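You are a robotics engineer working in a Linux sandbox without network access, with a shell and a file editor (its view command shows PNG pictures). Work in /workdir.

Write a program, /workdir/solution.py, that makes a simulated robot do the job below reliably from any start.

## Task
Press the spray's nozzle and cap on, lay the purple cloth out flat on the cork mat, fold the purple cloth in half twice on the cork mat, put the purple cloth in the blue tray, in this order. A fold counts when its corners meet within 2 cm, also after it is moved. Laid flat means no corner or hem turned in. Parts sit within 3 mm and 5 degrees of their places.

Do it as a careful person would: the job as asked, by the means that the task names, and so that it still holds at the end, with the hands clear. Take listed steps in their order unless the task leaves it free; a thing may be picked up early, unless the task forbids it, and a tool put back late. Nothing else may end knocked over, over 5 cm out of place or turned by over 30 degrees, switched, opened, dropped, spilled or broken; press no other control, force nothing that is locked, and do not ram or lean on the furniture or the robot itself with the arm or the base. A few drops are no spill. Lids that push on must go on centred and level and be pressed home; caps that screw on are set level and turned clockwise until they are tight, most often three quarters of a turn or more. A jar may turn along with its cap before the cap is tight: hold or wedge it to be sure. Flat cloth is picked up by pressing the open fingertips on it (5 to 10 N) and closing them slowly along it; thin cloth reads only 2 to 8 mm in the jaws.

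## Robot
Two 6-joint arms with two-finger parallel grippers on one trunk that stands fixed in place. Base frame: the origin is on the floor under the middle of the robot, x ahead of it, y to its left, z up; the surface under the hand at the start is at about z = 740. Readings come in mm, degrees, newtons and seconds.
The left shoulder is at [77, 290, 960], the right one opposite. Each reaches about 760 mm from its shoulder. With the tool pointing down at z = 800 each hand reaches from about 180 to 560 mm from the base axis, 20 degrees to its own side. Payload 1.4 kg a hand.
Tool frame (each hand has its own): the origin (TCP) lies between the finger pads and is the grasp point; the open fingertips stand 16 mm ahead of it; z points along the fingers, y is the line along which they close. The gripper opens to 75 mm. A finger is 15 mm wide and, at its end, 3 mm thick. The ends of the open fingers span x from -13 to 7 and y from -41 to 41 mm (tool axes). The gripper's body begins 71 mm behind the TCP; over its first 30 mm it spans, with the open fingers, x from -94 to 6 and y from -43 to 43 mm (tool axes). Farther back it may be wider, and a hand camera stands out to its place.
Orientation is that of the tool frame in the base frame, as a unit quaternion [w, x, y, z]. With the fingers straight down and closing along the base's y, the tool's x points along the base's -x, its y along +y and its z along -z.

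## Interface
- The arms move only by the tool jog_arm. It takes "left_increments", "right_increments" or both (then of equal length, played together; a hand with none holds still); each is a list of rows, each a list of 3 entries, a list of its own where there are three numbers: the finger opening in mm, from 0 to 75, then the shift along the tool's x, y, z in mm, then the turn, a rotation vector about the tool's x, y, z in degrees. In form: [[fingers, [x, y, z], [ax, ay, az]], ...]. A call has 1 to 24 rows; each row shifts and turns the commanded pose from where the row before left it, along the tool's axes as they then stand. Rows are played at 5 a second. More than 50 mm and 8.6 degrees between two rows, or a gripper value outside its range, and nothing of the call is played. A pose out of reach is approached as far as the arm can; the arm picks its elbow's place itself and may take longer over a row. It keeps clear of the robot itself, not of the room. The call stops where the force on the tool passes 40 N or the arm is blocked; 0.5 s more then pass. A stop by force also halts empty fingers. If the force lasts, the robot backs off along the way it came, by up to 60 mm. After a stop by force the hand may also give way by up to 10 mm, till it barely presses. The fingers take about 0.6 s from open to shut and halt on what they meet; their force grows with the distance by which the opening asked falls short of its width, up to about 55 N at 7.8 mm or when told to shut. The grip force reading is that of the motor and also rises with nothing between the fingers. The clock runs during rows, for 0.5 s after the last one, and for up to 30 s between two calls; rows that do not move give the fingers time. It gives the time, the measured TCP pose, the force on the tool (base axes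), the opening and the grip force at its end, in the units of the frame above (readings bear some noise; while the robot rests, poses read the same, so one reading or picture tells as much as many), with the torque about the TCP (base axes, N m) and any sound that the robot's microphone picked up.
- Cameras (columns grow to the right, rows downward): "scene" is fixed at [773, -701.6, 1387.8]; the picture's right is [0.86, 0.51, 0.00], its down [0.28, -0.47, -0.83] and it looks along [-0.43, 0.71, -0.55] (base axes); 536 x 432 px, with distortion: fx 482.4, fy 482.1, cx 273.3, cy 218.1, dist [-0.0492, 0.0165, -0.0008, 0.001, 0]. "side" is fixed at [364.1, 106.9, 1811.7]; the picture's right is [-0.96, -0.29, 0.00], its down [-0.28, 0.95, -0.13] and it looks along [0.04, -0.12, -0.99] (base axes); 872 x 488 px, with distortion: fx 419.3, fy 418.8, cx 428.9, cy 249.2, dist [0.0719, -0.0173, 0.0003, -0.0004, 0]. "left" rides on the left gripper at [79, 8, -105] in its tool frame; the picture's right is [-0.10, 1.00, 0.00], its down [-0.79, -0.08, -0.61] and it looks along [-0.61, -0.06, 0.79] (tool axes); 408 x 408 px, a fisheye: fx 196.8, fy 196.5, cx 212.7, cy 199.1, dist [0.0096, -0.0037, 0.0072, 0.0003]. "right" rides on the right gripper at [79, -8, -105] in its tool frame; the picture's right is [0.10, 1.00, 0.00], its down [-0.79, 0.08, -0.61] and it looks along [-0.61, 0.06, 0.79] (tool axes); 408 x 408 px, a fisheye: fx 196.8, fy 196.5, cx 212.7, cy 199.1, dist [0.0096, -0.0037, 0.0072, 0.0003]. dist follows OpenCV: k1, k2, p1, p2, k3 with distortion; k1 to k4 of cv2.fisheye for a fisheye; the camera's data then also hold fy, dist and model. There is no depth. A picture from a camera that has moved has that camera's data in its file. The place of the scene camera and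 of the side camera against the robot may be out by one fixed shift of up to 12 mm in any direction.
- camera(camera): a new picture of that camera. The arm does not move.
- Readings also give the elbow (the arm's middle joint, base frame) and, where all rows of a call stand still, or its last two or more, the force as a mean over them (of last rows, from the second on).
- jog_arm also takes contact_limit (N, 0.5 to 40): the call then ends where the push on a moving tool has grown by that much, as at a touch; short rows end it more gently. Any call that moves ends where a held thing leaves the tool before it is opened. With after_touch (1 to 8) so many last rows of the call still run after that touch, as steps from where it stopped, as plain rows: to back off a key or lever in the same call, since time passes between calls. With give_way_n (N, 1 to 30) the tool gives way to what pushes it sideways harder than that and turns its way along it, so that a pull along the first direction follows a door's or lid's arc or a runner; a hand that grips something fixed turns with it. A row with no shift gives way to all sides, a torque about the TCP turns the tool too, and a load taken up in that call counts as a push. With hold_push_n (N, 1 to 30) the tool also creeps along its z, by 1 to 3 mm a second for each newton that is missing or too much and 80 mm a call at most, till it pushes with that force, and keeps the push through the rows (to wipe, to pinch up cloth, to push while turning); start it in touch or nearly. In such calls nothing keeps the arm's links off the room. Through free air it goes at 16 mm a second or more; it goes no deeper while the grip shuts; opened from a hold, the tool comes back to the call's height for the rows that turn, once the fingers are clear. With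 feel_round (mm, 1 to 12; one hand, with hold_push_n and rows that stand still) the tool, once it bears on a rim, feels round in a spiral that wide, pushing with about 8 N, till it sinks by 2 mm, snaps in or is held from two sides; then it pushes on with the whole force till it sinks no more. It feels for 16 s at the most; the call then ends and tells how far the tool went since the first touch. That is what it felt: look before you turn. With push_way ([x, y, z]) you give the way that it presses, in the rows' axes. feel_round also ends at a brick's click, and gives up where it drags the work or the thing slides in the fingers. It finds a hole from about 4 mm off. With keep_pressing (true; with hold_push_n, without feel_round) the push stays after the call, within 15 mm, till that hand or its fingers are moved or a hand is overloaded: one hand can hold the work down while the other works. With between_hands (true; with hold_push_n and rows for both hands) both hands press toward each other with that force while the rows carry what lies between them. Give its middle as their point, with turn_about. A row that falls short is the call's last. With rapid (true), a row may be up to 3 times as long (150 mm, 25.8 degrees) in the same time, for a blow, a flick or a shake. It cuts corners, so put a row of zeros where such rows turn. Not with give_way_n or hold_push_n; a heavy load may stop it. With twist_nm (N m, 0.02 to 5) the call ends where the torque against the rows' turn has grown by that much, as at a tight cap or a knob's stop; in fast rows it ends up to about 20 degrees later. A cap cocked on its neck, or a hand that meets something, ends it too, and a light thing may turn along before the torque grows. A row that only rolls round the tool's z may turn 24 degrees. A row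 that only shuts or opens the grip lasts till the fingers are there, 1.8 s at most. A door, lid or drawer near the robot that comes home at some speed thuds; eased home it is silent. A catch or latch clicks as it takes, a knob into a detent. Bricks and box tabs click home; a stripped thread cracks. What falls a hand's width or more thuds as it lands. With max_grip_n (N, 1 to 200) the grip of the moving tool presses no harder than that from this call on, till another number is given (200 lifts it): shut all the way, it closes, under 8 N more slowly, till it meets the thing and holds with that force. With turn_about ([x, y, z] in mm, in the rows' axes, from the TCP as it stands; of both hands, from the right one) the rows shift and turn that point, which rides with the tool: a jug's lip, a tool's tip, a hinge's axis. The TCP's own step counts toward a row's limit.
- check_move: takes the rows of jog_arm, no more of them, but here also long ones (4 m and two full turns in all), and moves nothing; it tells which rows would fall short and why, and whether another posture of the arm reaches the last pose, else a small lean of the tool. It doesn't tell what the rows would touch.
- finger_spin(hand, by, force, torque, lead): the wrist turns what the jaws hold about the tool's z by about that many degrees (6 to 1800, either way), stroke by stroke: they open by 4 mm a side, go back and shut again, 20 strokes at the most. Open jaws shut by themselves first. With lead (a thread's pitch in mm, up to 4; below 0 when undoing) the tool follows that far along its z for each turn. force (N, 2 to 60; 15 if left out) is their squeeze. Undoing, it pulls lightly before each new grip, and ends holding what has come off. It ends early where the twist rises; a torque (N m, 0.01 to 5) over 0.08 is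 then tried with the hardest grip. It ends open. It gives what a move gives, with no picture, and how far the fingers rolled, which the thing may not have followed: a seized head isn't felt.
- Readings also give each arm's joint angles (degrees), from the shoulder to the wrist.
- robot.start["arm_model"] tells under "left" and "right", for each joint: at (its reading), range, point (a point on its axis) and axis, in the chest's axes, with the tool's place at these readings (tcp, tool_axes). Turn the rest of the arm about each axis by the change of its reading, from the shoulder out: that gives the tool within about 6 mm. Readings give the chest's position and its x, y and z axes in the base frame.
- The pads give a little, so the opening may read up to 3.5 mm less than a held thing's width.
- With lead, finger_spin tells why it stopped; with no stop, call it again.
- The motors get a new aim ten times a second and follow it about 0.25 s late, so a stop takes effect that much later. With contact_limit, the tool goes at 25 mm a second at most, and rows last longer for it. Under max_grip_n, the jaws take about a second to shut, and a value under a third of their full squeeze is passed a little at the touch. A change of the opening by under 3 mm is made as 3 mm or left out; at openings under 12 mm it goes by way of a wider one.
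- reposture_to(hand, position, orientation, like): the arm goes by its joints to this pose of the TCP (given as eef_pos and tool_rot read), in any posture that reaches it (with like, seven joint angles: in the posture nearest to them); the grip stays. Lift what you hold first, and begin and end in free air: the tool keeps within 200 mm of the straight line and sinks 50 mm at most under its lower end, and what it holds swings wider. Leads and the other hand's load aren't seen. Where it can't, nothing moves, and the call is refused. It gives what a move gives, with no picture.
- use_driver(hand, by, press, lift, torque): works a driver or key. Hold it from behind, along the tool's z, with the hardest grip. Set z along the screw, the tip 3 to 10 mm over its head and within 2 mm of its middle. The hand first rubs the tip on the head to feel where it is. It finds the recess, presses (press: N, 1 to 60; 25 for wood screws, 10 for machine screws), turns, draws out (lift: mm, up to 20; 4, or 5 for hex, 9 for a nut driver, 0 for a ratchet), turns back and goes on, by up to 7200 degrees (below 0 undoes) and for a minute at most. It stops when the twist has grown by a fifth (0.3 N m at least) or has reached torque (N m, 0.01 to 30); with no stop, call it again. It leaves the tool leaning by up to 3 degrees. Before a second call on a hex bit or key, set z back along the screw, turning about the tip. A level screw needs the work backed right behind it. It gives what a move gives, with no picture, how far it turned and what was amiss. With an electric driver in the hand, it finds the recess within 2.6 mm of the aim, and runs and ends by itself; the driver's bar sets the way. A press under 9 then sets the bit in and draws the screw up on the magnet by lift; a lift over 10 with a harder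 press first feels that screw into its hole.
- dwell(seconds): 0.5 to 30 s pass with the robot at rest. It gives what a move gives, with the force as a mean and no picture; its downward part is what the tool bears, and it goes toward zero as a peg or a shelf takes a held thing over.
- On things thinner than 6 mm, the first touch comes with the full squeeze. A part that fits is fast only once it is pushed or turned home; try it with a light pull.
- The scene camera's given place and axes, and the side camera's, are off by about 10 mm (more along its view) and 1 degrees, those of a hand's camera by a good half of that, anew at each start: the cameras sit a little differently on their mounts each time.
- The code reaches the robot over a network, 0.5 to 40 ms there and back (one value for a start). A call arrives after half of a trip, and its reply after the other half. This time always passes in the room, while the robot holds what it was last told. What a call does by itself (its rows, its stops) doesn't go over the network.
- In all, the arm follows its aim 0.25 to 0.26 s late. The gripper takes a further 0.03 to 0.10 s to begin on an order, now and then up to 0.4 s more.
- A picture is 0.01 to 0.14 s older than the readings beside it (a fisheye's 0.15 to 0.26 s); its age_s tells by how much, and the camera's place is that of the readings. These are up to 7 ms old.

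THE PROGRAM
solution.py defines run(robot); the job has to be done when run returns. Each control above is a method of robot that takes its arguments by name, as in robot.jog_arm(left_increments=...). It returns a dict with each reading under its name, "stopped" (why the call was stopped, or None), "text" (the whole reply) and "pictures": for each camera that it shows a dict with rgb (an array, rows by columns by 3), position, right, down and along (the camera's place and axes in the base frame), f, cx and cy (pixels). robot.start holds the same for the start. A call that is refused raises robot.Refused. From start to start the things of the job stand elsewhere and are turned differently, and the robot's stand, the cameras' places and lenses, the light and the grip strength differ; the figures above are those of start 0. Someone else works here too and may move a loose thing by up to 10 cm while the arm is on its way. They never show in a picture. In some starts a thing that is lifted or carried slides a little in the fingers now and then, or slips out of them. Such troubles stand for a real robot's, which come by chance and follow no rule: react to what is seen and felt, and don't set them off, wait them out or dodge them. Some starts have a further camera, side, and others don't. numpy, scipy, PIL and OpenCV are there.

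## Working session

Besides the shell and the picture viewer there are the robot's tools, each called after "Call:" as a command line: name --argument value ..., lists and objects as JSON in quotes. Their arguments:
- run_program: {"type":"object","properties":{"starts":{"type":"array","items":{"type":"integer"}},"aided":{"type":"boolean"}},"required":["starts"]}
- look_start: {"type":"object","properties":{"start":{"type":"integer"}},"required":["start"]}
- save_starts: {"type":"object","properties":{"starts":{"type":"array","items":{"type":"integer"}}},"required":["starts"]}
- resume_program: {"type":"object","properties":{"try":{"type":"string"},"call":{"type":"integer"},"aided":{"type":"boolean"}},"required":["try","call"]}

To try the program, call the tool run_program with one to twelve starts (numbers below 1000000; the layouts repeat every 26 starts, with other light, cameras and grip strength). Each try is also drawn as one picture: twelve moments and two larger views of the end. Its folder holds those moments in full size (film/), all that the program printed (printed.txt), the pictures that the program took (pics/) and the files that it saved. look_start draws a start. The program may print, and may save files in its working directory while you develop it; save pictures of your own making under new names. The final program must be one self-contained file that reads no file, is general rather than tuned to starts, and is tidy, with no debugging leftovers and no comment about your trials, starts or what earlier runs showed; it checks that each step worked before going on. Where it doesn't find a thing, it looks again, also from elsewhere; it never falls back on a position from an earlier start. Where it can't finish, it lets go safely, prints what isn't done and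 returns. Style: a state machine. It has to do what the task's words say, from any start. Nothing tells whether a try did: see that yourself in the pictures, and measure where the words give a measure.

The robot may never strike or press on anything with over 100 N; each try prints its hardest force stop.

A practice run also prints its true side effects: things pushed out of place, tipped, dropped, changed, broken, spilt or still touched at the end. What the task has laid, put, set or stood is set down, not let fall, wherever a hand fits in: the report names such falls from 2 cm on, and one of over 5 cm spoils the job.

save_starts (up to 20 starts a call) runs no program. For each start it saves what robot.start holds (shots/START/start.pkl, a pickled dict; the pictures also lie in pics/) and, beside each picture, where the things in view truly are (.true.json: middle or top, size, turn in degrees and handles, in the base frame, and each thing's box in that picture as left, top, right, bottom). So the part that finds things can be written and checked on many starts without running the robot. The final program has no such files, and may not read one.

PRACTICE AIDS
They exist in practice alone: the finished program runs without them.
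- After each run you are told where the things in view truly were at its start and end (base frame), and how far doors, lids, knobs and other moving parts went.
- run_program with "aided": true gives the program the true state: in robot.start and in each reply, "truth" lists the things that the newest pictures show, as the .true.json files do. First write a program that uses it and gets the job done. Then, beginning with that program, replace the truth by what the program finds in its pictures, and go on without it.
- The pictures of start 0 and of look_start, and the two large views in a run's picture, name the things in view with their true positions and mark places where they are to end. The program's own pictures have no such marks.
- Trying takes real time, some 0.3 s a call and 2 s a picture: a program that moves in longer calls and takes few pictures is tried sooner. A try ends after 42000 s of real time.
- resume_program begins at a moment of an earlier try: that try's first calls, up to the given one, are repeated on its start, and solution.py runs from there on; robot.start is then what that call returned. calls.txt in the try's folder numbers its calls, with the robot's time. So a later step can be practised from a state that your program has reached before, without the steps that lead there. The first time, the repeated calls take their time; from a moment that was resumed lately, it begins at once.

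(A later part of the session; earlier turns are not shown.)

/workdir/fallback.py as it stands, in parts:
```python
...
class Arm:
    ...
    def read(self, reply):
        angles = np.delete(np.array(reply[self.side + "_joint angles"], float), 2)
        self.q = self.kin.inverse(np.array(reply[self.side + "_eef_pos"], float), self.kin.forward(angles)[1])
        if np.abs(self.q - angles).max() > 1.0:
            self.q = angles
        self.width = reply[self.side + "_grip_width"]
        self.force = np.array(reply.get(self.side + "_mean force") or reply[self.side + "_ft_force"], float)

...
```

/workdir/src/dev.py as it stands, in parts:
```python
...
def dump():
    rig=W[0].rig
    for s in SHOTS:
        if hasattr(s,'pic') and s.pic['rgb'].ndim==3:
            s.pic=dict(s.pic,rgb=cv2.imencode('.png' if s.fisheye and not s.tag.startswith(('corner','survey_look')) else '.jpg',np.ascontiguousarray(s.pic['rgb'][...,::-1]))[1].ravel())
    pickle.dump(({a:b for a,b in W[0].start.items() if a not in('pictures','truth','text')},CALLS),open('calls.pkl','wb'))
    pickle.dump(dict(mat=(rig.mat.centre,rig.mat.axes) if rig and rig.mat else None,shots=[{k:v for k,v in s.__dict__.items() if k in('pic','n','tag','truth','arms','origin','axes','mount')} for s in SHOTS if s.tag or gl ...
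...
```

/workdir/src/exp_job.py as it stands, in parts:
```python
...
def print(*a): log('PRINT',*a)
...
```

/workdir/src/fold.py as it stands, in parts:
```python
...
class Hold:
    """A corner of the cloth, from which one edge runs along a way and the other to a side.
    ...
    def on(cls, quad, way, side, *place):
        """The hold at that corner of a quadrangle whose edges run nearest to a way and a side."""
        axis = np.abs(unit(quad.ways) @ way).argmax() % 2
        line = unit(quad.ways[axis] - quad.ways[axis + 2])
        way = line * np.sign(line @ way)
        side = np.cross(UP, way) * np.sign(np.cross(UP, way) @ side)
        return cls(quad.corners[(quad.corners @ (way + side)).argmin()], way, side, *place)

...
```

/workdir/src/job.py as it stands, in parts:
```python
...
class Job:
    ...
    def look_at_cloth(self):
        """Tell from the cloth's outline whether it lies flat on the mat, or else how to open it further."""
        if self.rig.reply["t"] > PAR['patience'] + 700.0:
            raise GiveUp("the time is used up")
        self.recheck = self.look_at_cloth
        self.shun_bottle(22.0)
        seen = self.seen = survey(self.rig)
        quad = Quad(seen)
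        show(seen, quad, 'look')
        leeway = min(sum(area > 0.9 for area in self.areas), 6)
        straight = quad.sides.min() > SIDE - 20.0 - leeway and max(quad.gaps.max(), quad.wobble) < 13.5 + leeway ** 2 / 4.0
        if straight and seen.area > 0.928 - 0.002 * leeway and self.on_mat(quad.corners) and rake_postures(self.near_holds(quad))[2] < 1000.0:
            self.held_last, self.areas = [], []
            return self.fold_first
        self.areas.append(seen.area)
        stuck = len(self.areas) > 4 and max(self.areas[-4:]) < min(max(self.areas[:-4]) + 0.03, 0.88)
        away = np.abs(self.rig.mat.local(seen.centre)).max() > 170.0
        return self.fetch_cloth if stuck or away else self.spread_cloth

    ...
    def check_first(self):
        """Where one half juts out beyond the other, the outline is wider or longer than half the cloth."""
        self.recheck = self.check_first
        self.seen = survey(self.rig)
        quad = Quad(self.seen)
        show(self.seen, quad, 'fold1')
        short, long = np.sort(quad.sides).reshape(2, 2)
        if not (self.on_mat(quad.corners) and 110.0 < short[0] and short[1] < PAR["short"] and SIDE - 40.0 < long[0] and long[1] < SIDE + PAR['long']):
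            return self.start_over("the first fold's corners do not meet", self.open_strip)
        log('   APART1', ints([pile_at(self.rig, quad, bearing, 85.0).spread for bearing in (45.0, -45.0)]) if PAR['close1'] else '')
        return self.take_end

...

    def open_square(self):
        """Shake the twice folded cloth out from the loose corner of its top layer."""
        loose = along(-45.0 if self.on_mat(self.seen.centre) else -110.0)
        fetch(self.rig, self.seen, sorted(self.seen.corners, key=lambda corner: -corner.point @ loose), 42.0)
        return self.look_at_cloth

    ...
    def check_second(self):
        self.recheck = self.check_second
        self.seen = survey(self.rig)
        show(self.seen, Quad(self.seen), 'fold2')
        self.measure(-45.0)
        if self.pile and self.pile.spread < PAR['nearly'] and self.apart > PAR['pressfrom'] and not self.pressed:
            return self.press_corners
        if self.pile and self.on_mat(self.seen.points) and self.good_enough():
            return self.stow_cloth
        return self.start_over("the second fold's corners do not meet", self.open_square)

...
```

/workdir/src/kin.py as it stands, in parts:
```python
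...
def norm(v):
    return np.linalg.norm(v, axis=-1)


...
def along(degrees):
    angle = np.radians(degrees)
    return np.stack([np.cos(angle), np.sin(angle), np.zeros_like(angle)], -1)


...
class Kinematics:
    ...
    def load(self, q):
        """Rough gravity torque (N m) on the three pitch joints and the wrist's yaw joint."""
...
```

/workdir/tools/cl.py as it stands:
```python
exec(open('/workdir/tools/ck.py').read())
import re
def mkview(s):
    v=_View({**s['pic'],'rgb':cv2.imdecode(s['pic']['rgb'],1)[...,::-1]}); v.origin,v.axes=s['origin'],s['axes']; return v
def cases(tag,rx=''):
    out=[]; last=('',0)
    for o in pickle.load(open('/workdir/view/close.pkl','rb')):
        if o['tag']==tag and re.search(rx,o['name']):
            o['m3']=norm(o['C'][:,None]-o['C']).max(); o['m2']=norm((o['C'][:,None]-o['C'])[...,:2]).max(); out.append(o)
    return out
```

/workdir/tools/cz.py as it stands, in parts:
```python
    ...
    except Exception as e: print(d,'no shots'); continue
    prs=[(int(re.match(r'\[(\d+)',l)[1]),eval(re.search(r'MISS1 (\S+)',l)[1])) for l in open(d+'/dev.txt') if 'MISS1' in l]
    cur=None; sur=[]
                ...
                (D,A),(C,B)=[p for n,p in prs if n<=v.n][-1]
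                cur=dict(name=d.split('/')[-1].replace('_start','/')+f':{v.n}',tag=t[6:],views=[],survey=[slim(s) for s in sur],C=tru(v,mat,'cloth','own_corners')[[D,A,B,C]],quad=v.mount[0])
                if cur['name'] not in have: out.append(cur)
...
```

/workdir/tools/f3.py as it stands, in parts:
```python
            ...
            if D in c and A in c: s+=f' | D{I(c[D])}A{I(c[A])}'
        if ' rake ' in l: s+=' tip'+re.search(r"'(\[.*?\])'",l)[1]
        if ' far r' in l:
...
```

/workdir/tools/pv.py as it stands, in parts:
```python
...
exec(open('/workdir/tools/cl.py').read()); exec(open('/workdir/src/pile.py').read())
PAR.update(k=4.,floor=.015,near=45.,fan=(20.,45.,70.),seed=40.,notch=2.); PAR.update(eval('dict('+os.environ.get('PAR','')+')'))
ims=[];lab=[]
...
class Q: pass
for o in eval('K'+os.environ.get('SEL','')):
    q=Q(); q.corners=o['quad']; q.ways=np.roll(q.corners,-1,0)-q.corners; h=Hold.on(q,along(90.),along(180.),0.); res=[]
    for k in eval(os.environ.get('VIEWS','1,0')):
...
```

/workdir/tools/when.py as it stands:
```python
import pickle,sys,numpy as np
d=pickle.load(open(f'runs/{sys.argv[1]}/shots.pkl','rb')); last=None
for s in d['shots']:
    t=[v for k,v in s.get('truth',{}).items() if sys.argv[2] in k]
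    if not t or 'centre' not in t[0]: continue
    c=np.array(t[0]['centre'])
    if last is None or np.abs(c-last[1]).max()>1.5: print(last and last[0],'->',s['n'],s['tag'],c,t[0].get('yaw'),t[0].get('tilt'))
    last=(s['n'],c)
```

```bash
cd /workdir; cat > tools/hist.py <<'E'
# usage: hist.py RUN : compact history per start
import re,sys,glob
import numpy as np
def m(l):
    v=[eval(x) for x in re.findall(r'\[-?\d+,-?\d+,-?\d+\]',l)[:3]]+[[0,0,0]]; v=np.array(v); d=v[:,None]-v
    return '%d/%d'%(np.linalg.norm(d[...,:2],axis=-1).max(),np.linalg.norm(d,axis=-1).max())
for d in sorted(glob.glob(f'/workdir/runs/{sys.argv[1]}_*'),key=lambda d:int(d.split('start')[1])):
    out=[];n=0
    for l in open(d+'/dev.txt'):
        if 'STATE' in l:
            s,t=l.split()[2:4]
            if s in('spread_cloth','fetch_cloth','open_strip','open_square'): n+=1
            if s=='fold_first': out.append(f'|{n}sp {float(t):.0f}s'); n=0
            if s=='press_corners': out.append('P')
            if s=='stow_cloth': out.append('TOW')
        if 'MISS1' in l: out.append('M1'+','.join(str(int(np.linalg.norm(eval(x)))) for x in re.findall(r"'(\[.*?\])'",l)).join('()'))
        if 'APART1' in l: out.append(l.split('APART1')[1].strip())
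        elif 'APART' in l: est=l.split('APART')[1].strip()
        if 'PILE measured' in l: out.append((m(l) if 'DAB' in l else 'x')+'>'+est)
        if 'FAILED' in l: out.append('!'+l.split('FAILED')[1].strip()[-26:].replace(' ','_'))
        if 'Error' in l: out.append(l.strip())
        if 'DONE' in l: out.append('DONE')
    print(d.split('start')[1]+':',*out,f'|{n}sp')
E
tools/py tools/hist.py 139
```

```text
0: !gers_did_not_get_the_cloth !e_is_now_the_measured_one) !gers_did_not_get_the_cloth |10sp 653s M1(31,21) [34,21] |7sp 1087s M1(25,26) [23,25] |4sp 1348s M1(24,17) [49,17] |2sp
1: |4sp 285s M1(11,7) [32,8] 11/14>[10,13] TOW 10/13>[10,26] DONE |5sp 688s M1(20,18) [54,20] 24/27>[25,26] P 26/29>[24,26] TOW !s_near_the_cloth's_corners !s_near_the_cloth's_corners !s_near_the_cloth's_corners !s_near_the_cloth's_corners !s_near_the_cloth's_corners !s_near_the_cloth's_corners !s_near_the_cloth's_corners !s_near_the_cloth's_corners !s_near_the_cloth's_corners !s_near_the_cloth's_corners !s_near_the_cloth's_corners !s_near_the_cloth's_corners !s_near_the_cloth's_corners !s_near_the_cloth's_corners !s_near_the_cloth's_corners !s_near_the_cloth's_corners !s_near_the_cloth's_corners !s_near_the_cloth's_corners !s_near_the_cloth's_corners !s_near_the_cloth's_corners !s_near_the_cloth's_corners !s_near_the_cloth's_corners !s_near_the_cloth's_corners !s_near_the_cloth's_corners !s_near_the_cloth's_corners !s_near_the_cloth's_corners !s_near_the_cloth's_corners !s_near_the_cloth's_corners !s_near_the_cloth's_corners !s_near_the_cloth's_corners !s_near_the_cloth's_corners !s_near_the_cloth's_corners !s_near_the_cloth's_corners !s_near_the_cloth's_corners !s_near_the_cloth's_corners !s_near_the_cloth's_corners !s_near_the_cloth's_corners !s_near_the_cloth's_corners !s_near_the_cloth's_corners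 !s_near_the_cloth's_corners |0sp
2: |26sp 1395s M1(20,15) [17,25] |0sp
3: |3sp 214s M1(22,5) [28,11] !s_corners_are_out_of_reach |6sp 577s M1(4,10) |2sp 730s M1(6,20) [7,22] 33/34>None |2sp 944s M1(14,13) [18,16] 26/26>[20,38] P 25/26>[19,19] TOW 26/27>[20,20] DONE |2sp 1252s M1(22,10) [25,4] |2sp 1411s M1(48,26) [22,21] |1sp
5: |15sp 845s M1(13,18) !e_is_now_the_measured_one) |7sp 1294s M1(12,15) [23,15] 35/35>[31,31] P 35/35>[29,29] |2sp
6: |4sp 276s M1(22,15) [23,17] |4sp 534s M1(13,10) [28,30] 22/22>[36,36] |7sp 989s M1(19,54) [50,30] |2sp 1160s M1(9,13) [6,13] 14/15>[13,50] P 15/15>[13,50] !e_is_now_the_measured_one) |5sp
10: !e_is_now_the_measured_one) |14sp 820s M1(10,10) [12,6] 15/16>[15,20] P 15/15>[16,38] !_way_(it_left_the_fingers) |6sp 1318s M1(15,27) [17,31] |3sp
13: !e_is_now_the_measured_one) |6sp 424s M1(6,8) |3sp 622s M1(18,11) [29,17] 17/25>[21,28] P 15/21>[20,20] TOW 13/19>[14,15] DONE |9sp 1313s M1(23,19) |2sp 1473s |0sp
17: !e_is_now_the_measured_one) |8sp 479s M1(22,14) [22,12] |6sp 891s M1(16,7) [19,19] 20/23>[23,25] P 20/23>[30,30] |4sp 1205s M1(15,13) [28,1] 22/25>[22,33] P 23/23>[24,24] TOW 21/21>[23,32] |3sp
18: |5sp 316s M1(12,9) [24,14] 15/18>[24,24] P 16/17>[23,23] TOW 14/14>[27,27] DONE |3sp 622s M1(15,8) [19,9] 19/22>[35,35] |4sp 929s M1(18,19) [15,20] 15/18>[34,34] |4sp 1236s M1(41,27) [26,29] |5sp
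21: |8sp 488s M1(10,5) |4sp 746s M1(23,7) [16,21] |2sp 903s M1(16,24) [34,26] |1sp 1010s M1(23,9) [23,29] |3sp 1244s M1(7,21) [25,23] 55/55>[36,36] !e_is_now_the_measured_one) |4sp
23: |4sp 284s M1(10,12) [8,10] 14/23>[37,37] |3sp 533s M1(9,24) [11,23] |5sp 880s M1(12,12) [8,24] 19/20>[32,32] P 20/20>[32,32] !e_is_now_the_measured_one) |6sp 1339s M1(4,9) [25,18] 14/16>[16,16] TOW 23/23>[21,26] DONE |1sp
```

```bash
cd /workdir
sed -i "s/quad=v.mount\[0\])/quad=v.mount[0],mount=v.mount)/" tools/cz.py; tools/py tools/cz.py '139_*'; python3 - <<'E'
s=open('/workdir/tools/pv.py').read()
s=s.replace("    q=Q(); q.corners=o['quad']; q.ways=np.roll(q.corners,-1,0)-q.corners; h=Hold.on(q,along(90.),along(180.),0.); res=[]","    q=Q(); q.corners=o['quad']; q.ways=np.roll(q.corners,-1,0)-q.corners; h=Hold(*o['mount'][:3],0.) if 'mount' in o else Hold.on(q,along(90.),along(180.),0.); res=[]")
s=s.replace("PAR.update(k=4.,floor=.015,near=45.,fan=(20.,45.,70.),seed=40.,notch=2.); ","")
open('/workdir/tools/pv.py','w').write(s)
E
VIEWS=0,1 SEL='[:20]' tools/py tools/pv.py fold2 139
```

```text
196 {'fold2': 59, 'fold1': 91, 'tray': 46}
11/15>[10,17] 15/24>[37] 15/16>[16,18] 15/15>[13,54] 15/19>[34] 15/15>[13,54] 15/16>[15,24] 15/16>[16,42] 16/18>[24,20] 16/21>[20,23] 16/18>[23,18] 17/25>[21,32] 19/22>[35] 20/20>[32,28] 20/24>[23,29] 20/21>[32] 20/24>[30,32] 22/25>[22,37] 23/23>[36] 23/24>[24,27] 
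```

View /workdir/view/a.png

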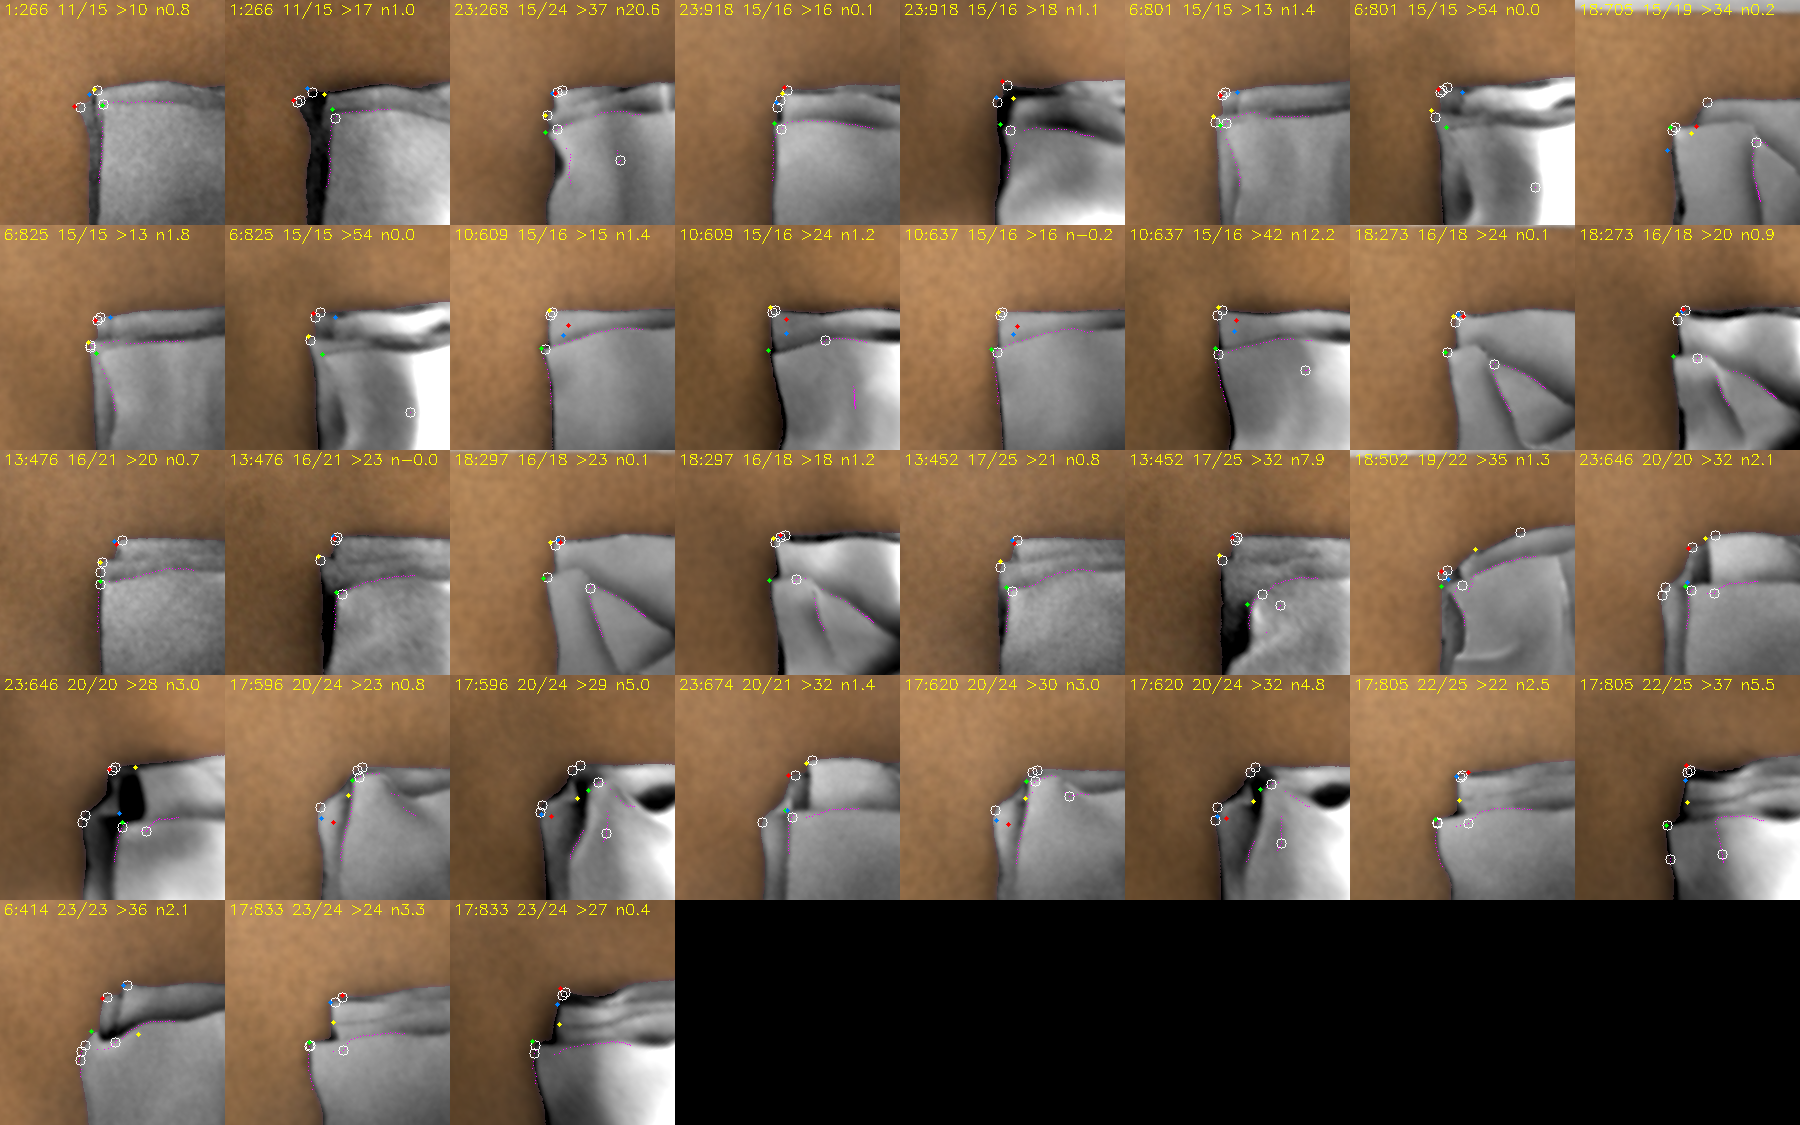

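```bash
cd /workdir; grep -h -B3 "FAILED.*measured one" runs/139_*/dev.txt | grep -v "FAILED" | cut -c1-200 | head -50; python3 tools/line.py 139_ | sed -E 's/M1\S+/M1/g; s/ !s_near\S+//g; s/!\S*near_the\S+ //g' | cut -c1-330
```

```text
[242]     taken l w7.8 (-86, 12, 2) 0:[-2,-7,12] r w2.7 (97, 12, -2) 1:[-1,0,13]
[249]    tension 3.9 278 297
[250] STOP jog_arm stopped in row 12 (left hand): the held thing left the tool; the commanded pose is now the measured one
--
[156]     taken l w1.8 (-98, 14, 0) 3:[0,-1,-1] r w10.4 (105, 15, -1) 2:[8,-6,-11]
[165]    tension 3.9 257 273
[167] STOP jog_arm stopped in row 18 (left hand): the held thing left the tool; the commanded pose is now the measured one
--
[180]    rake [('l', 29.0, (-94, 12), '[-3,1,1]', 8.4, 9)]
[182]     taken l w8.4 (-93, 12, 0) 2:[-4,-12,0] r w1.7 (94, 12, 0) 3:[1,2,14]
[183] STOP jog_arm stopped in row 12 (left hand): the held thing left the tool; the commanded pose is now the measured one
--
[87]    rake [('l', 21.0, (-37, 15), '[-6,4,1]', 1.8, 9), ('r', 21.0, (25, 12), '[1,0,3]', 2.0, 11)]
[89]     taken l w1.6 (-38, 16, 0) 0:[-11,-5,-5] r w2.0 (26, 13, 2) 2:[-8,24,-6]
[90] STOP jog_arm stopped in row 3 (left hand): the held thing left the tool; the commanded pose is now the measured one
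--
[870]    rake [('l', 21.0, (-93, 12), '[2,0,2]', 6.6, 4), ('r', 21.0, (-47, 12), '[0,1,2]', 4.7, 6)]
[872]     taken l w6.6 (-94, 12, 2) 1:[54,27,-1] 2:[77,13,-11] r w4.3 (-47, 12, 2) 0:[2,-29,-1] 3:[27,-11,-11]
[873] STOP jog_arm stopped in row 10 (left hand): the held thing left the tool; the commanded pose is now the measured one
--
[768]     taken l w2.0 (-69, 13, 1) 3:[-2,-13,7] r w2.0 (103, 13, -1) 0:[-1,-9,9]
[774]    tension 3.3 271 285
[776] STOP jog_arm stopped in row 22 (left hand): the held thing left the tool; the commanded pose is now the measured one
--
[678]     taken l w1.5 (-89, 13, 3) 2:[-1,-4,-1] r w1.9 (89, 13, -1) 1:[0,2,2]
[685]    tension 3.2 285 297
[686] STOP jog_arm stopped in row 4 (left hand): the held thing left the tool; the commanded pose is now the measured one
--
[948]     taken l w2.3 (-91, 13, 1) 3:[-1,-9,-1] r w7.8 (100, 12, -2) 2:[-3,-9,11]
[954]    tension 3.7 274 290
[955] STOP jog_arm stopped in row 15 (right hand): the held thing left the tool; the commanded pose is now the measured one
139/0 24 F 28 R< 45 R> 72 p !_did_not_get_the_cloth 75 R> 93 R !_now_the_measured_one) 25 p< 45 R !_did_not_get_the_cloth 57 R> 90 R< 97 |653s M1 p> 89 R< 94 R> 96 R< 99 R> 96 R< 97 p> 97 |1087s M1 p> 96 R< 98 R> 98 R< 98 |1348s M1 p> 86 R<
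139/1 30 F 27 R> 46 p< 92 R> 97 |285s M1 M2:14 T13 DONE F 28 F 33 R> 49 R< 70 R> 97 |688s M1 M2:27 M2:29 T28 !ar_the_cloth's_corners T28 !ar_the_cloth's_corners T28 !ar_the_cloth's_corners T28 !ar_the_cloth's_corners T28 !ar_the_cloth's_corners T28 !ar_the_cloth's_corners T28 !ar_the_cloth's_corners T28 !ar_the_cloth's_corners T
139/2 32 F 26 R< 32 R> 76 R> 83 R< 94 R> 89 R< 98 R> 85 R< 94 R> 87 R< 93 R> 92 R< 91 R> 89 R< 87 R> 91 R< 88 R> 91 R< 87 R> 93 R< 86 R> 89 R< 87 R> 90 R< 89 R> 93 |1395s M1
139/3 24 F 27 R> 41 R< 97 |214s M1 p> 56 R< 94 R !rners_are_out_of_reach 41 p< 49 R> 94 R< 98 |577s M1 p> 56 R< 94 |730s M1 M2:34 F 40 R> 98 |944s M1 M2:26 M2:26 T26 DONE F 59 R< 99 |1252s M1 p> 58 R< 97 |1411s M1 p>
139/5 26 F 37 R< 70 R> 85 R< 87 R> 88 R< 88 R> 87 F 46 R< 66 R> 99 R< 98 R> 99 R< 98 R> 99 R< 97 |845s M1 p> 53 R< 93 R> 98 R !_now_the_measured_one) 32 p> 64 R< 97 R> 96 |1294s M1 M2:35 M2:35 F 37 R>
139/6 28 F 29 R< 49 R> 94 R< 98 |276s M1 p> 51 R> 94 R< 98 R> 96 |534s M1 M2:22 F 41 R< 34 p< 42 R> 48 p< 96 R> 95 R< 97 |989s M1 p> 79 R< 98 |1160s M1 M2:15 M2:15 F 42 R> 36 p< 62 R> 91 R !_now_the_measured_one)
139/10 31 F 29 R< 48 p> 86 R !_now_the_measured_one) 27 p< 54 R> 48 p< 89 F 42 R> 80 R< 87 R> 94 R< 96 R> 95 R< 92 |820s M1 M2:16 M2:15 F 35 R> 89 R !_(it_left_the_fingers) 40 p< 58 p> 92 R< 97 |1318s M1 p> 55 R< 92 R>
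139/13 26 F 24 p> 59 p> 88 R !_now_the_measured_one) 37 p< 49 R> 98 |424s M1 p> 84 R< 91 R> 98 |622s M1 M2:25 M2:21 T19 DONE F 19 p> 25 R< 27 p> 30 p< 33 p< 32 p> 39 R< 96 R> 95 |1313s M1 p> 97 R< 99 |1473s
139/17 28 F 36 R !_now_the_measured_one) 32 p> 38 p< 64 p< 78 R< 86 R> 92 R< 94 |479s M1 p> 55 R< 45 p> 53 R< 46 p> 81 R< 95 |891s M1 M2:23 M2:23 F 28 R> 44 R< 79 R> 98 |1205s M1 M2:25 M2:23 T21 F 23 F 42 R>
139/18 29 F 33 R< 46 R> 88 R< 99 p> 96 |316s M1 M2:18 M2:17 T14 DONE F 33 R< 100 p> 99 |622s M1 M2:22 F 37 R> 44 R< 49 R> 99 |929s M1 M2:18 F 50 R< 76 R> 96 R< 97 |1236s M1 p> 42 R< 52 R> 97 R< 98 p>
139/21 31 F 29 R< 35 R> 36 p< 33 p> 64 R< 98 R> 98 R< 99 |488s M1 p> 56 R> 56 p< 86 R> 97 |746s M1 p> 56 R> 98 |903s M1 p> 96 |1010s M1 p> 50 R< 55 R> 97 |1244s M1 M2:50 F 35 R !_now_the_measured_one) 31 p< 37 R>
139/23 26 F 35 R< 46 R> 90 R< 97 |284s M1 M2:23 F 37 R> 50 R< 96 |533s M1 p> 50 R< 53 p> 83 R< 96 R> 97 |880s M1 M2:20 M2:20 F 38 R> 48 R> 83 R !_now_the_measured_one) 33 p< 79 R> 97 |1339s M1 M2:16 T23 DONE F
```

```bash
cd /workdir; cat > tools/m5.py <<'E'
# per fold: flat state, fold-1 misses, fold-2 result
import re,sys,glob
for d in sorted(glob.glob(f'/workdir/runs/{sys.argv[1]}_*'),key=lambda d:int(d.split('start')[1])):
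    out='';first=False
    for l in open(d+'/dev.txt'):
        if 'QUAD look' in l: q=re.search(r'area (\S+) sides (\[.*?\]) gaps (\[.*?\]) wob (\S+)',l); q='a%s s%d g%d w%d'%(q[1][:4],min(map(float,q[2][1:-1].split())),max(map(float,q[3][1:-1].split())),float(q[4]))
        if ' taken ' in l: w=re.findall(r' w(\d+\.\d)',l); tk=re.findall(r'\d:(\[\S+\])',l)
        if 'MISS1' in l: out+=f"\n{d.split('start')[1]}{l.split()[0]} {q} w{','.join(w)} {''.join(tk)} M1 "+''.join(re.findall(r"'(\[.*?\])'",l))
        if 'QUAD fold1' in l: q+=' S'+','.join(str(int(float(x))) for x in sorted(re.search(r'sides \[(.*?)\]',l)[1].split(),key=float))
        if 'DRAW fold2' in l: out+=' '+''.join(str(v).replace('.0','_') for v in eval(l.split('fold2')[1]).values()); first=True
        if 'PILE measured' in l and first: out+=' w'+w[0]+' '+''.join(l.split()[6:9])+' '+l.split()[-1]; first=False
    print(out,end='')
E
python3 tools/m5.py 139
```

```text
0[436] a0.96 s288 g8 w6 S149,158,279,300 w1.9,1.7 [0,-12,11][-1,-3,0] M1 [-27,16,-6][-11,-14,-12]
0[690] a0.97 s288 g18 w13 S143,151,293,300 w1.9,1.5 [-13,-18,12][-1,-13,14] M1 [12,13,-18][-25,-8,1]
0[845] a0.98 s291 g10 w7 S134,135,293,299 w1.9,1.9 [-1,-3,0][-1,-1,3] M1 [-17,14,11][12,-10,-7]
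1[228] a0.97 s285 g5 w10 S144,146,294,295 w2.2,1.1 [-1,-7,7][6,-16,3] M1 [-6,6,-8][6,5,0] 20_18_n w2.7 [-11,-1,10][-8,-7,10][-6,-5,0] 14
1[484] a0.96 s289 g9 w8 S139,150,290,297 w2.2,1.9 [-1,-14,-4][-1,-6,1] M1 [20,5,0][17,-8,-2] 22_14_n w2.4 [0,13,-5][-17,-4,8][-15,9,3] 27
2[883] a0.92 s273 g9 w7 S129,140,296,297 w3.2,2.3 [0,0,2][5,-13,-12] M1 [12,16,-1][15,-1,-2] 20_14_n
3[185] a0.96 s282 g6 w5 S140,148,295,297 w2.5,1.7 [-2,1,9][0,-3,6] M1 [-11,19,-3][5,3,-1]
3[403] a0.98 s292 g10 w9 S145,145,288,302 w1.7,1.7 [-1,-17,10][-1,-8,19] M1 [-3,0,3][8,6,-1]
3[497] a0.94 s284 g6 w6 S145,146,290,298 w1.7,2.0 [-1,-9,11][-1,-11,1] M1 [5,3,-3][10,-5,-17] 22_14_n w2.2 [-7,6,28][-3,-25,20][-1,8,11] 34
3[664] a0.98 s289 g10 w7 S148,149,292,299 w2.0,2.0 [8,-17,6][-1,-1,10] M1 [13,7,2][8,-5,9] 20_14_w w2.2 [11,14,-5][-6,7,-3][-12,1,-3] 26
3[869] a0.98 s291 g12 w8 S146,147,293,295 w1.7,1.7 [-2,-2,3][-1,-13,13] M1 [8,19,-10][-7,1,-8]
3[968] a0.96 s286 g13 w9 S132,133,288,293 w1.7,2.0 [-1,-2,18][0,-18,11] M1 [11,40,-25][-3,-6,-26]
5[568] a0.98 s292 g18 w13 S140,151,298,299 w1.9,1.9 [-1,-15,11][-1,10,8] M1 [11,0,-7][10,-15,-2]
5[848] a0.97 s290 g11 w10 S146,149,294,301 w1.9,1.9 [-1,-4,7][-2,-17,10] M1 [-9,-6,-6][13,0,-8] 22_18_n w2.6 [-21,28,-4][-14,2,2][-9,-2,4] 35
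6[218] a0.98 s287 g11 w8 S144,151,298,299 w1.8,1.6 [-2,-5,-1][-1,-12,12] M1 [15,12,-12][5,2,-14]
6[376] a0.96 s287 g13 w11 S143,150,290,301 w7.3,1.8 [-2,-7,9][10,-13,5] M1 [-4,9,-9][10,4,2] 20_14_n w2.9 [5,13,0][-14,15,0][-9,-5,-2] 22
6[667] a0.98 s293 g11 w8 S132,134,294,296 w2.3,1.6 [-1,-8,6][0,6,14] M1 [15,4,-11][51,-10,-15]
6[763] a0.99 s294 g10 w7 S149,149,295,299 w1.6,1.8 [-1,-8,11][0,-8,9] M1 [5,3,-8][11,4,-6] 22_14_n w2.3 [0,12,7][3,9,0][-7,-1,6] 15
10[531] a0.94 s276 g16 w15 S147,150,296,299 w1.8,1.8 [0,6,15][-1,-15,13] M1 [10,2,2][1,-4,-10] 20_14_w w2.9 [11,9,8][8,-6,3][2,4,4] 16
10[839] a0.97 s287 g13 w9 S143,149,299,300 w1.6,2.1 [-1,-2,0][-2,-15,-3] M1 [8,13,-4][24,3,-12]
13[292] a0.99 s291 g5 w8 S148,150,289,298 w1.4,2.0 [-1,-13,5][-2,-14,1] M1 [1,6,1][-4,-3,-7]
13[414] a0.98 s291 g9 w7 S144,151,293,297 w1.7,2.0 [-2,-5,-2][-1,-6,15] M1 [11,6,-14][-3,1,-11] 20_18_n w2.6 [3,16,19][5,8,0][1,-1,2] 25
13[833] a0.96 s288 g11 w8 S146,149,291,300 w1.7,2.0 [-1,-2,5][0,-5,1] M1 [12,18,-10][-7,-10,-15]
17[317] a0.94 s280 g9 w7 S144,144,292,299 w1.4,1.8 [-1,-7,8][-1,-1,-1] M1 [-17,15,0][4,-8,-11]
17[558] a0.95 s282 g12 w9 S142,149,293,299 w2.0,2.5 [0,-2,2][-2,-18,8] M1 [3,16,-3][-2,6,-4] 22_18_n w2.3 [-7,-18,14][-6,-12,9][5,-2,2] 23
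17[767] a0.99 s291 g12 w9 S148,149,291,301 w1.1,1.6 [-2,-7,9][-1,-17,12] M1 [10,11,-3][-7,-1,-12] 22_14_n w2.2 [12,19,11][3,11,8][5,2,9] 25
18[235] a0.95 s281 g8 w5 S142,154,283,300 w1.6,7.7 [-2,1,12][-3,-9,11] M1 [7,6,-9][-1,-1,-9] 20_14_w w2.4 [7,14,9][4,0,4][2,-1,4] 18
18[444] a0.99 s292 g9 w6 S145,150,293,298 w1.9,2.0 [-2,-7,-1][-1,-5,1] M1 [8,10,-9][4,1,-7] 22_18_w w3.0 [0,4,18][-14,-9,7][-3,3,4] 22
18[647] a0.97 s290 g11 w8 S149,150,291,299 w1.9,7.5 [-2,-7,0][-4,-8,11] M1 [6,12,-13][-10,-5,-16] 22_14_w w2.5 [11,-1,15][2,3,0][12,9,9] 18
18[849] a0.96 s289 g10 w7 S133,134,288,301 w1.8,1.9 [0,1,0][-1,-18,9] M1 [23,35,0][-15,-12,-19]
21[333] a0.98 s288 g8 w9 S146,147,292,297 w2.0,2.0 [-3,-14,-3][0,-5,7] M1 [3,1,-10][2,-5,1]
21[488] a0.96 s281 g8 w7 S146,151,294,301 w2.0,1.6 [-2,-5,-1][-1,-13,1] M1 [14,14,-12][7,-1,0]
21[586] a0.97 s288 g11 w8 S145,150,294,297 w1.6,2.0 [-1,-13,-2][-1,-4,-1] M1 [9,4,13][21,-10,-9]
21[652] a0.95 s281 g7 w12 S146,148,291,300 w2.0,2.0 [-2,-5,-1][-1,-8,-1] M1 [14,13,-13][2,9,2]
21[804] a0.97 s281 g12 w8 S146,146,296,298 w1.6,1.6 [-2,-13,9][-1,2,10] M1 [3,-7,2][17,-9,-9] 20_14_w w2.3 [12,54,-1][7,18,9][-5,8,8] 55
23[230] a0.98 s289 g5 w4 S145,150,296,296 w2.0,1.8 [-2,-5,0][-1,-4,20] M1 [5,5,-8][4,3,-11] 22_14_n w2.4 [4,14,19][4,9,6][1,0,10] 23
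23[386] a0.97 s286 g6 w4 S136,151,286,296 w2.2,1.8 [-1,-21,6][-1,-3,10] M1 [9,4,-1][-22,-10,0]
23[608] a0.98 s292 g9 w10 S144,151,292,298 w1.8,1.8 [-1,-5,2][-1,-4,-2] M1 [3,1,-12][7,-4,-10] 22_14_w w2.4 [2,14,13][-6,-4,8][1,13,9] 20
23[880] a0.97 s283 g13 w9 S145,149,295,300 w1.3,1.5 [-1,-3,7][-1,-2,12] M1 [-1,4,0][1,-1,-9] 22_18_w w2.4 [4,14,7][1,2,11][3,6,1] 16
```

```bash
cd /workdir; cat > /tmp/t4.py <<'E'
import pickle
K=pickle.load(open('/workdir/view/close.pkl','rb')); seen=0; out=[]
for o in K:
    if o['tag']=='tray' and o['name'].startswith('139/1:'):
        seen+=1
        if seen>2: continue
    out.append(o)
pickle.dump(out,open('/workdir/view/close.pkl','wb'))
E
tools/py /tmp/t4.py; VIEWS=0,1 tools/py tools/pv.py tray 139; cp view/a.png view/b.png; echo; VIEWS=0,1 SEL='[20:]' tools/py tools/pv.py fold2 139; tools/py -c "
import cv2,numpy as np
cv2.imwrite('view/a.png',np.vstack([cv2.imread('view/b.png'),cv2.imread('view/a.png')]))"; echo; for s in 3 23 6; do python3 tools/when.py 139_start$s 'blue tray' | tail -6 | cut -c1-200; done
```

```text
10/13>[10,30] 14/19>[14,19] 14/15>[27,30] 21/22>[23,36] 23/24>[21,30] 26/27>[20,21] 28/29>[17] 
24/27>[25,30] 26/26>[19,19] 26/26>[20,42] 27/29>[24,30] 35/35>[31,32] 35/35>[29,31] 55/55>[36] 
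None -> 60 survey_look [683. 310. 755.] -90.0 0
266 -> 276 survey_look [683. 316. 755.] -92.0 0
788 -> 792 close_tray [684. 331. 755.] -95.0 0
None -> 60 survey_look [683. 310. 755.] -90.0 0
545 -> 564 survey_look [683. 312. 755.] -90.0 0
735 -> 754 survey_look [683. 314. 755.] -91.0 0
956 -> 960 close_tray [693. 318. 755.] -90.0 0
None -> 60 survey_look [633. 260. 755.] -90.0 0
505 -> 533 survey_look [637. 269. 755.] -91.0 0
```

View /workdir/view/a.png

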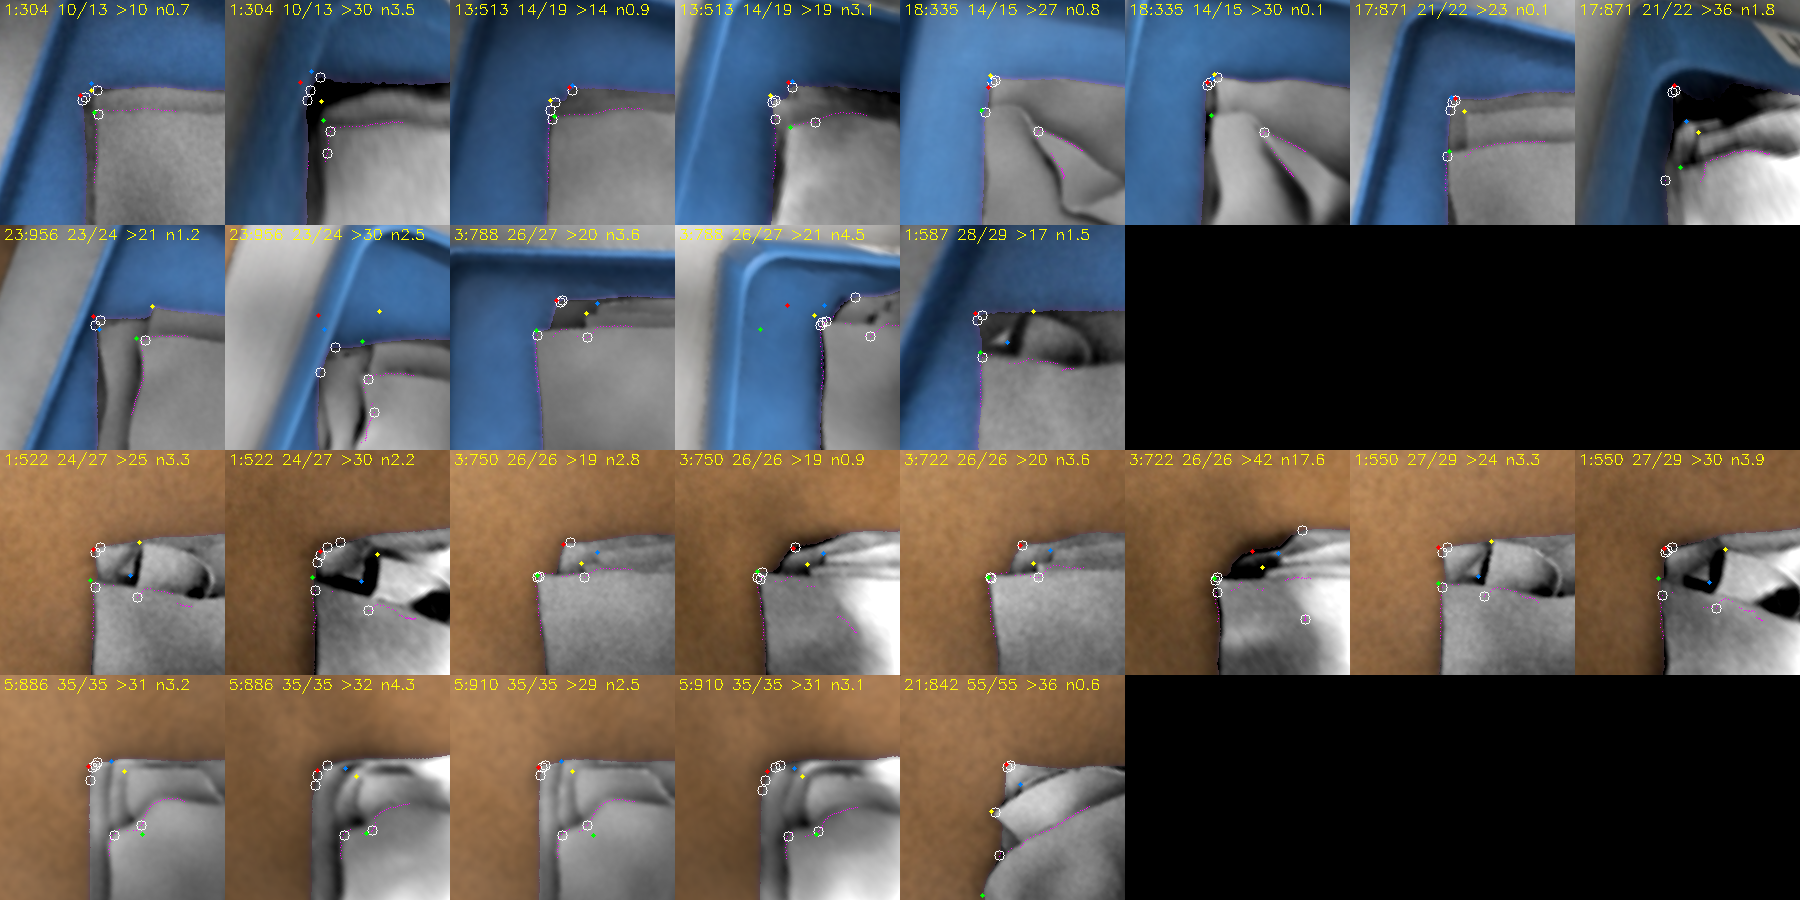

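```bash
cd /workdir; cat > tools/tops.py <<'E'
# usage: tops.py RUN:from:to ...
import sys,glob,cv2,numpy as np
ims=[]
for a in sys.argv[1:]:
    r,i,j=a.split(':')
    for f in sorted(glob.glob(f'/workdir/runs/{r}/top_*.png'))[int(i):int(j)]:
        im=cv2.resize(cv2.imread(f),(300,275),interpolation=cv2.INTER_AREA); cv2.putText(im,r.split('start')[1]+':'+f[-8:-4],(4,14),0,.5,(0,255,0),1); ims.append(im)
ims+=[0*ims[0]]*(-len(ims)%6)
cv2.imwrite('/workdir/view/a.png',np.vstack([np.hstack(ims[k:k+6]) for k in range(0,len(ims),6)]))
E
tools/py tools/tops.py 139_start2:4:16 139_start5:3:7 139_start5:10:14 139_start0:13:17
```

```text
(no output)
```

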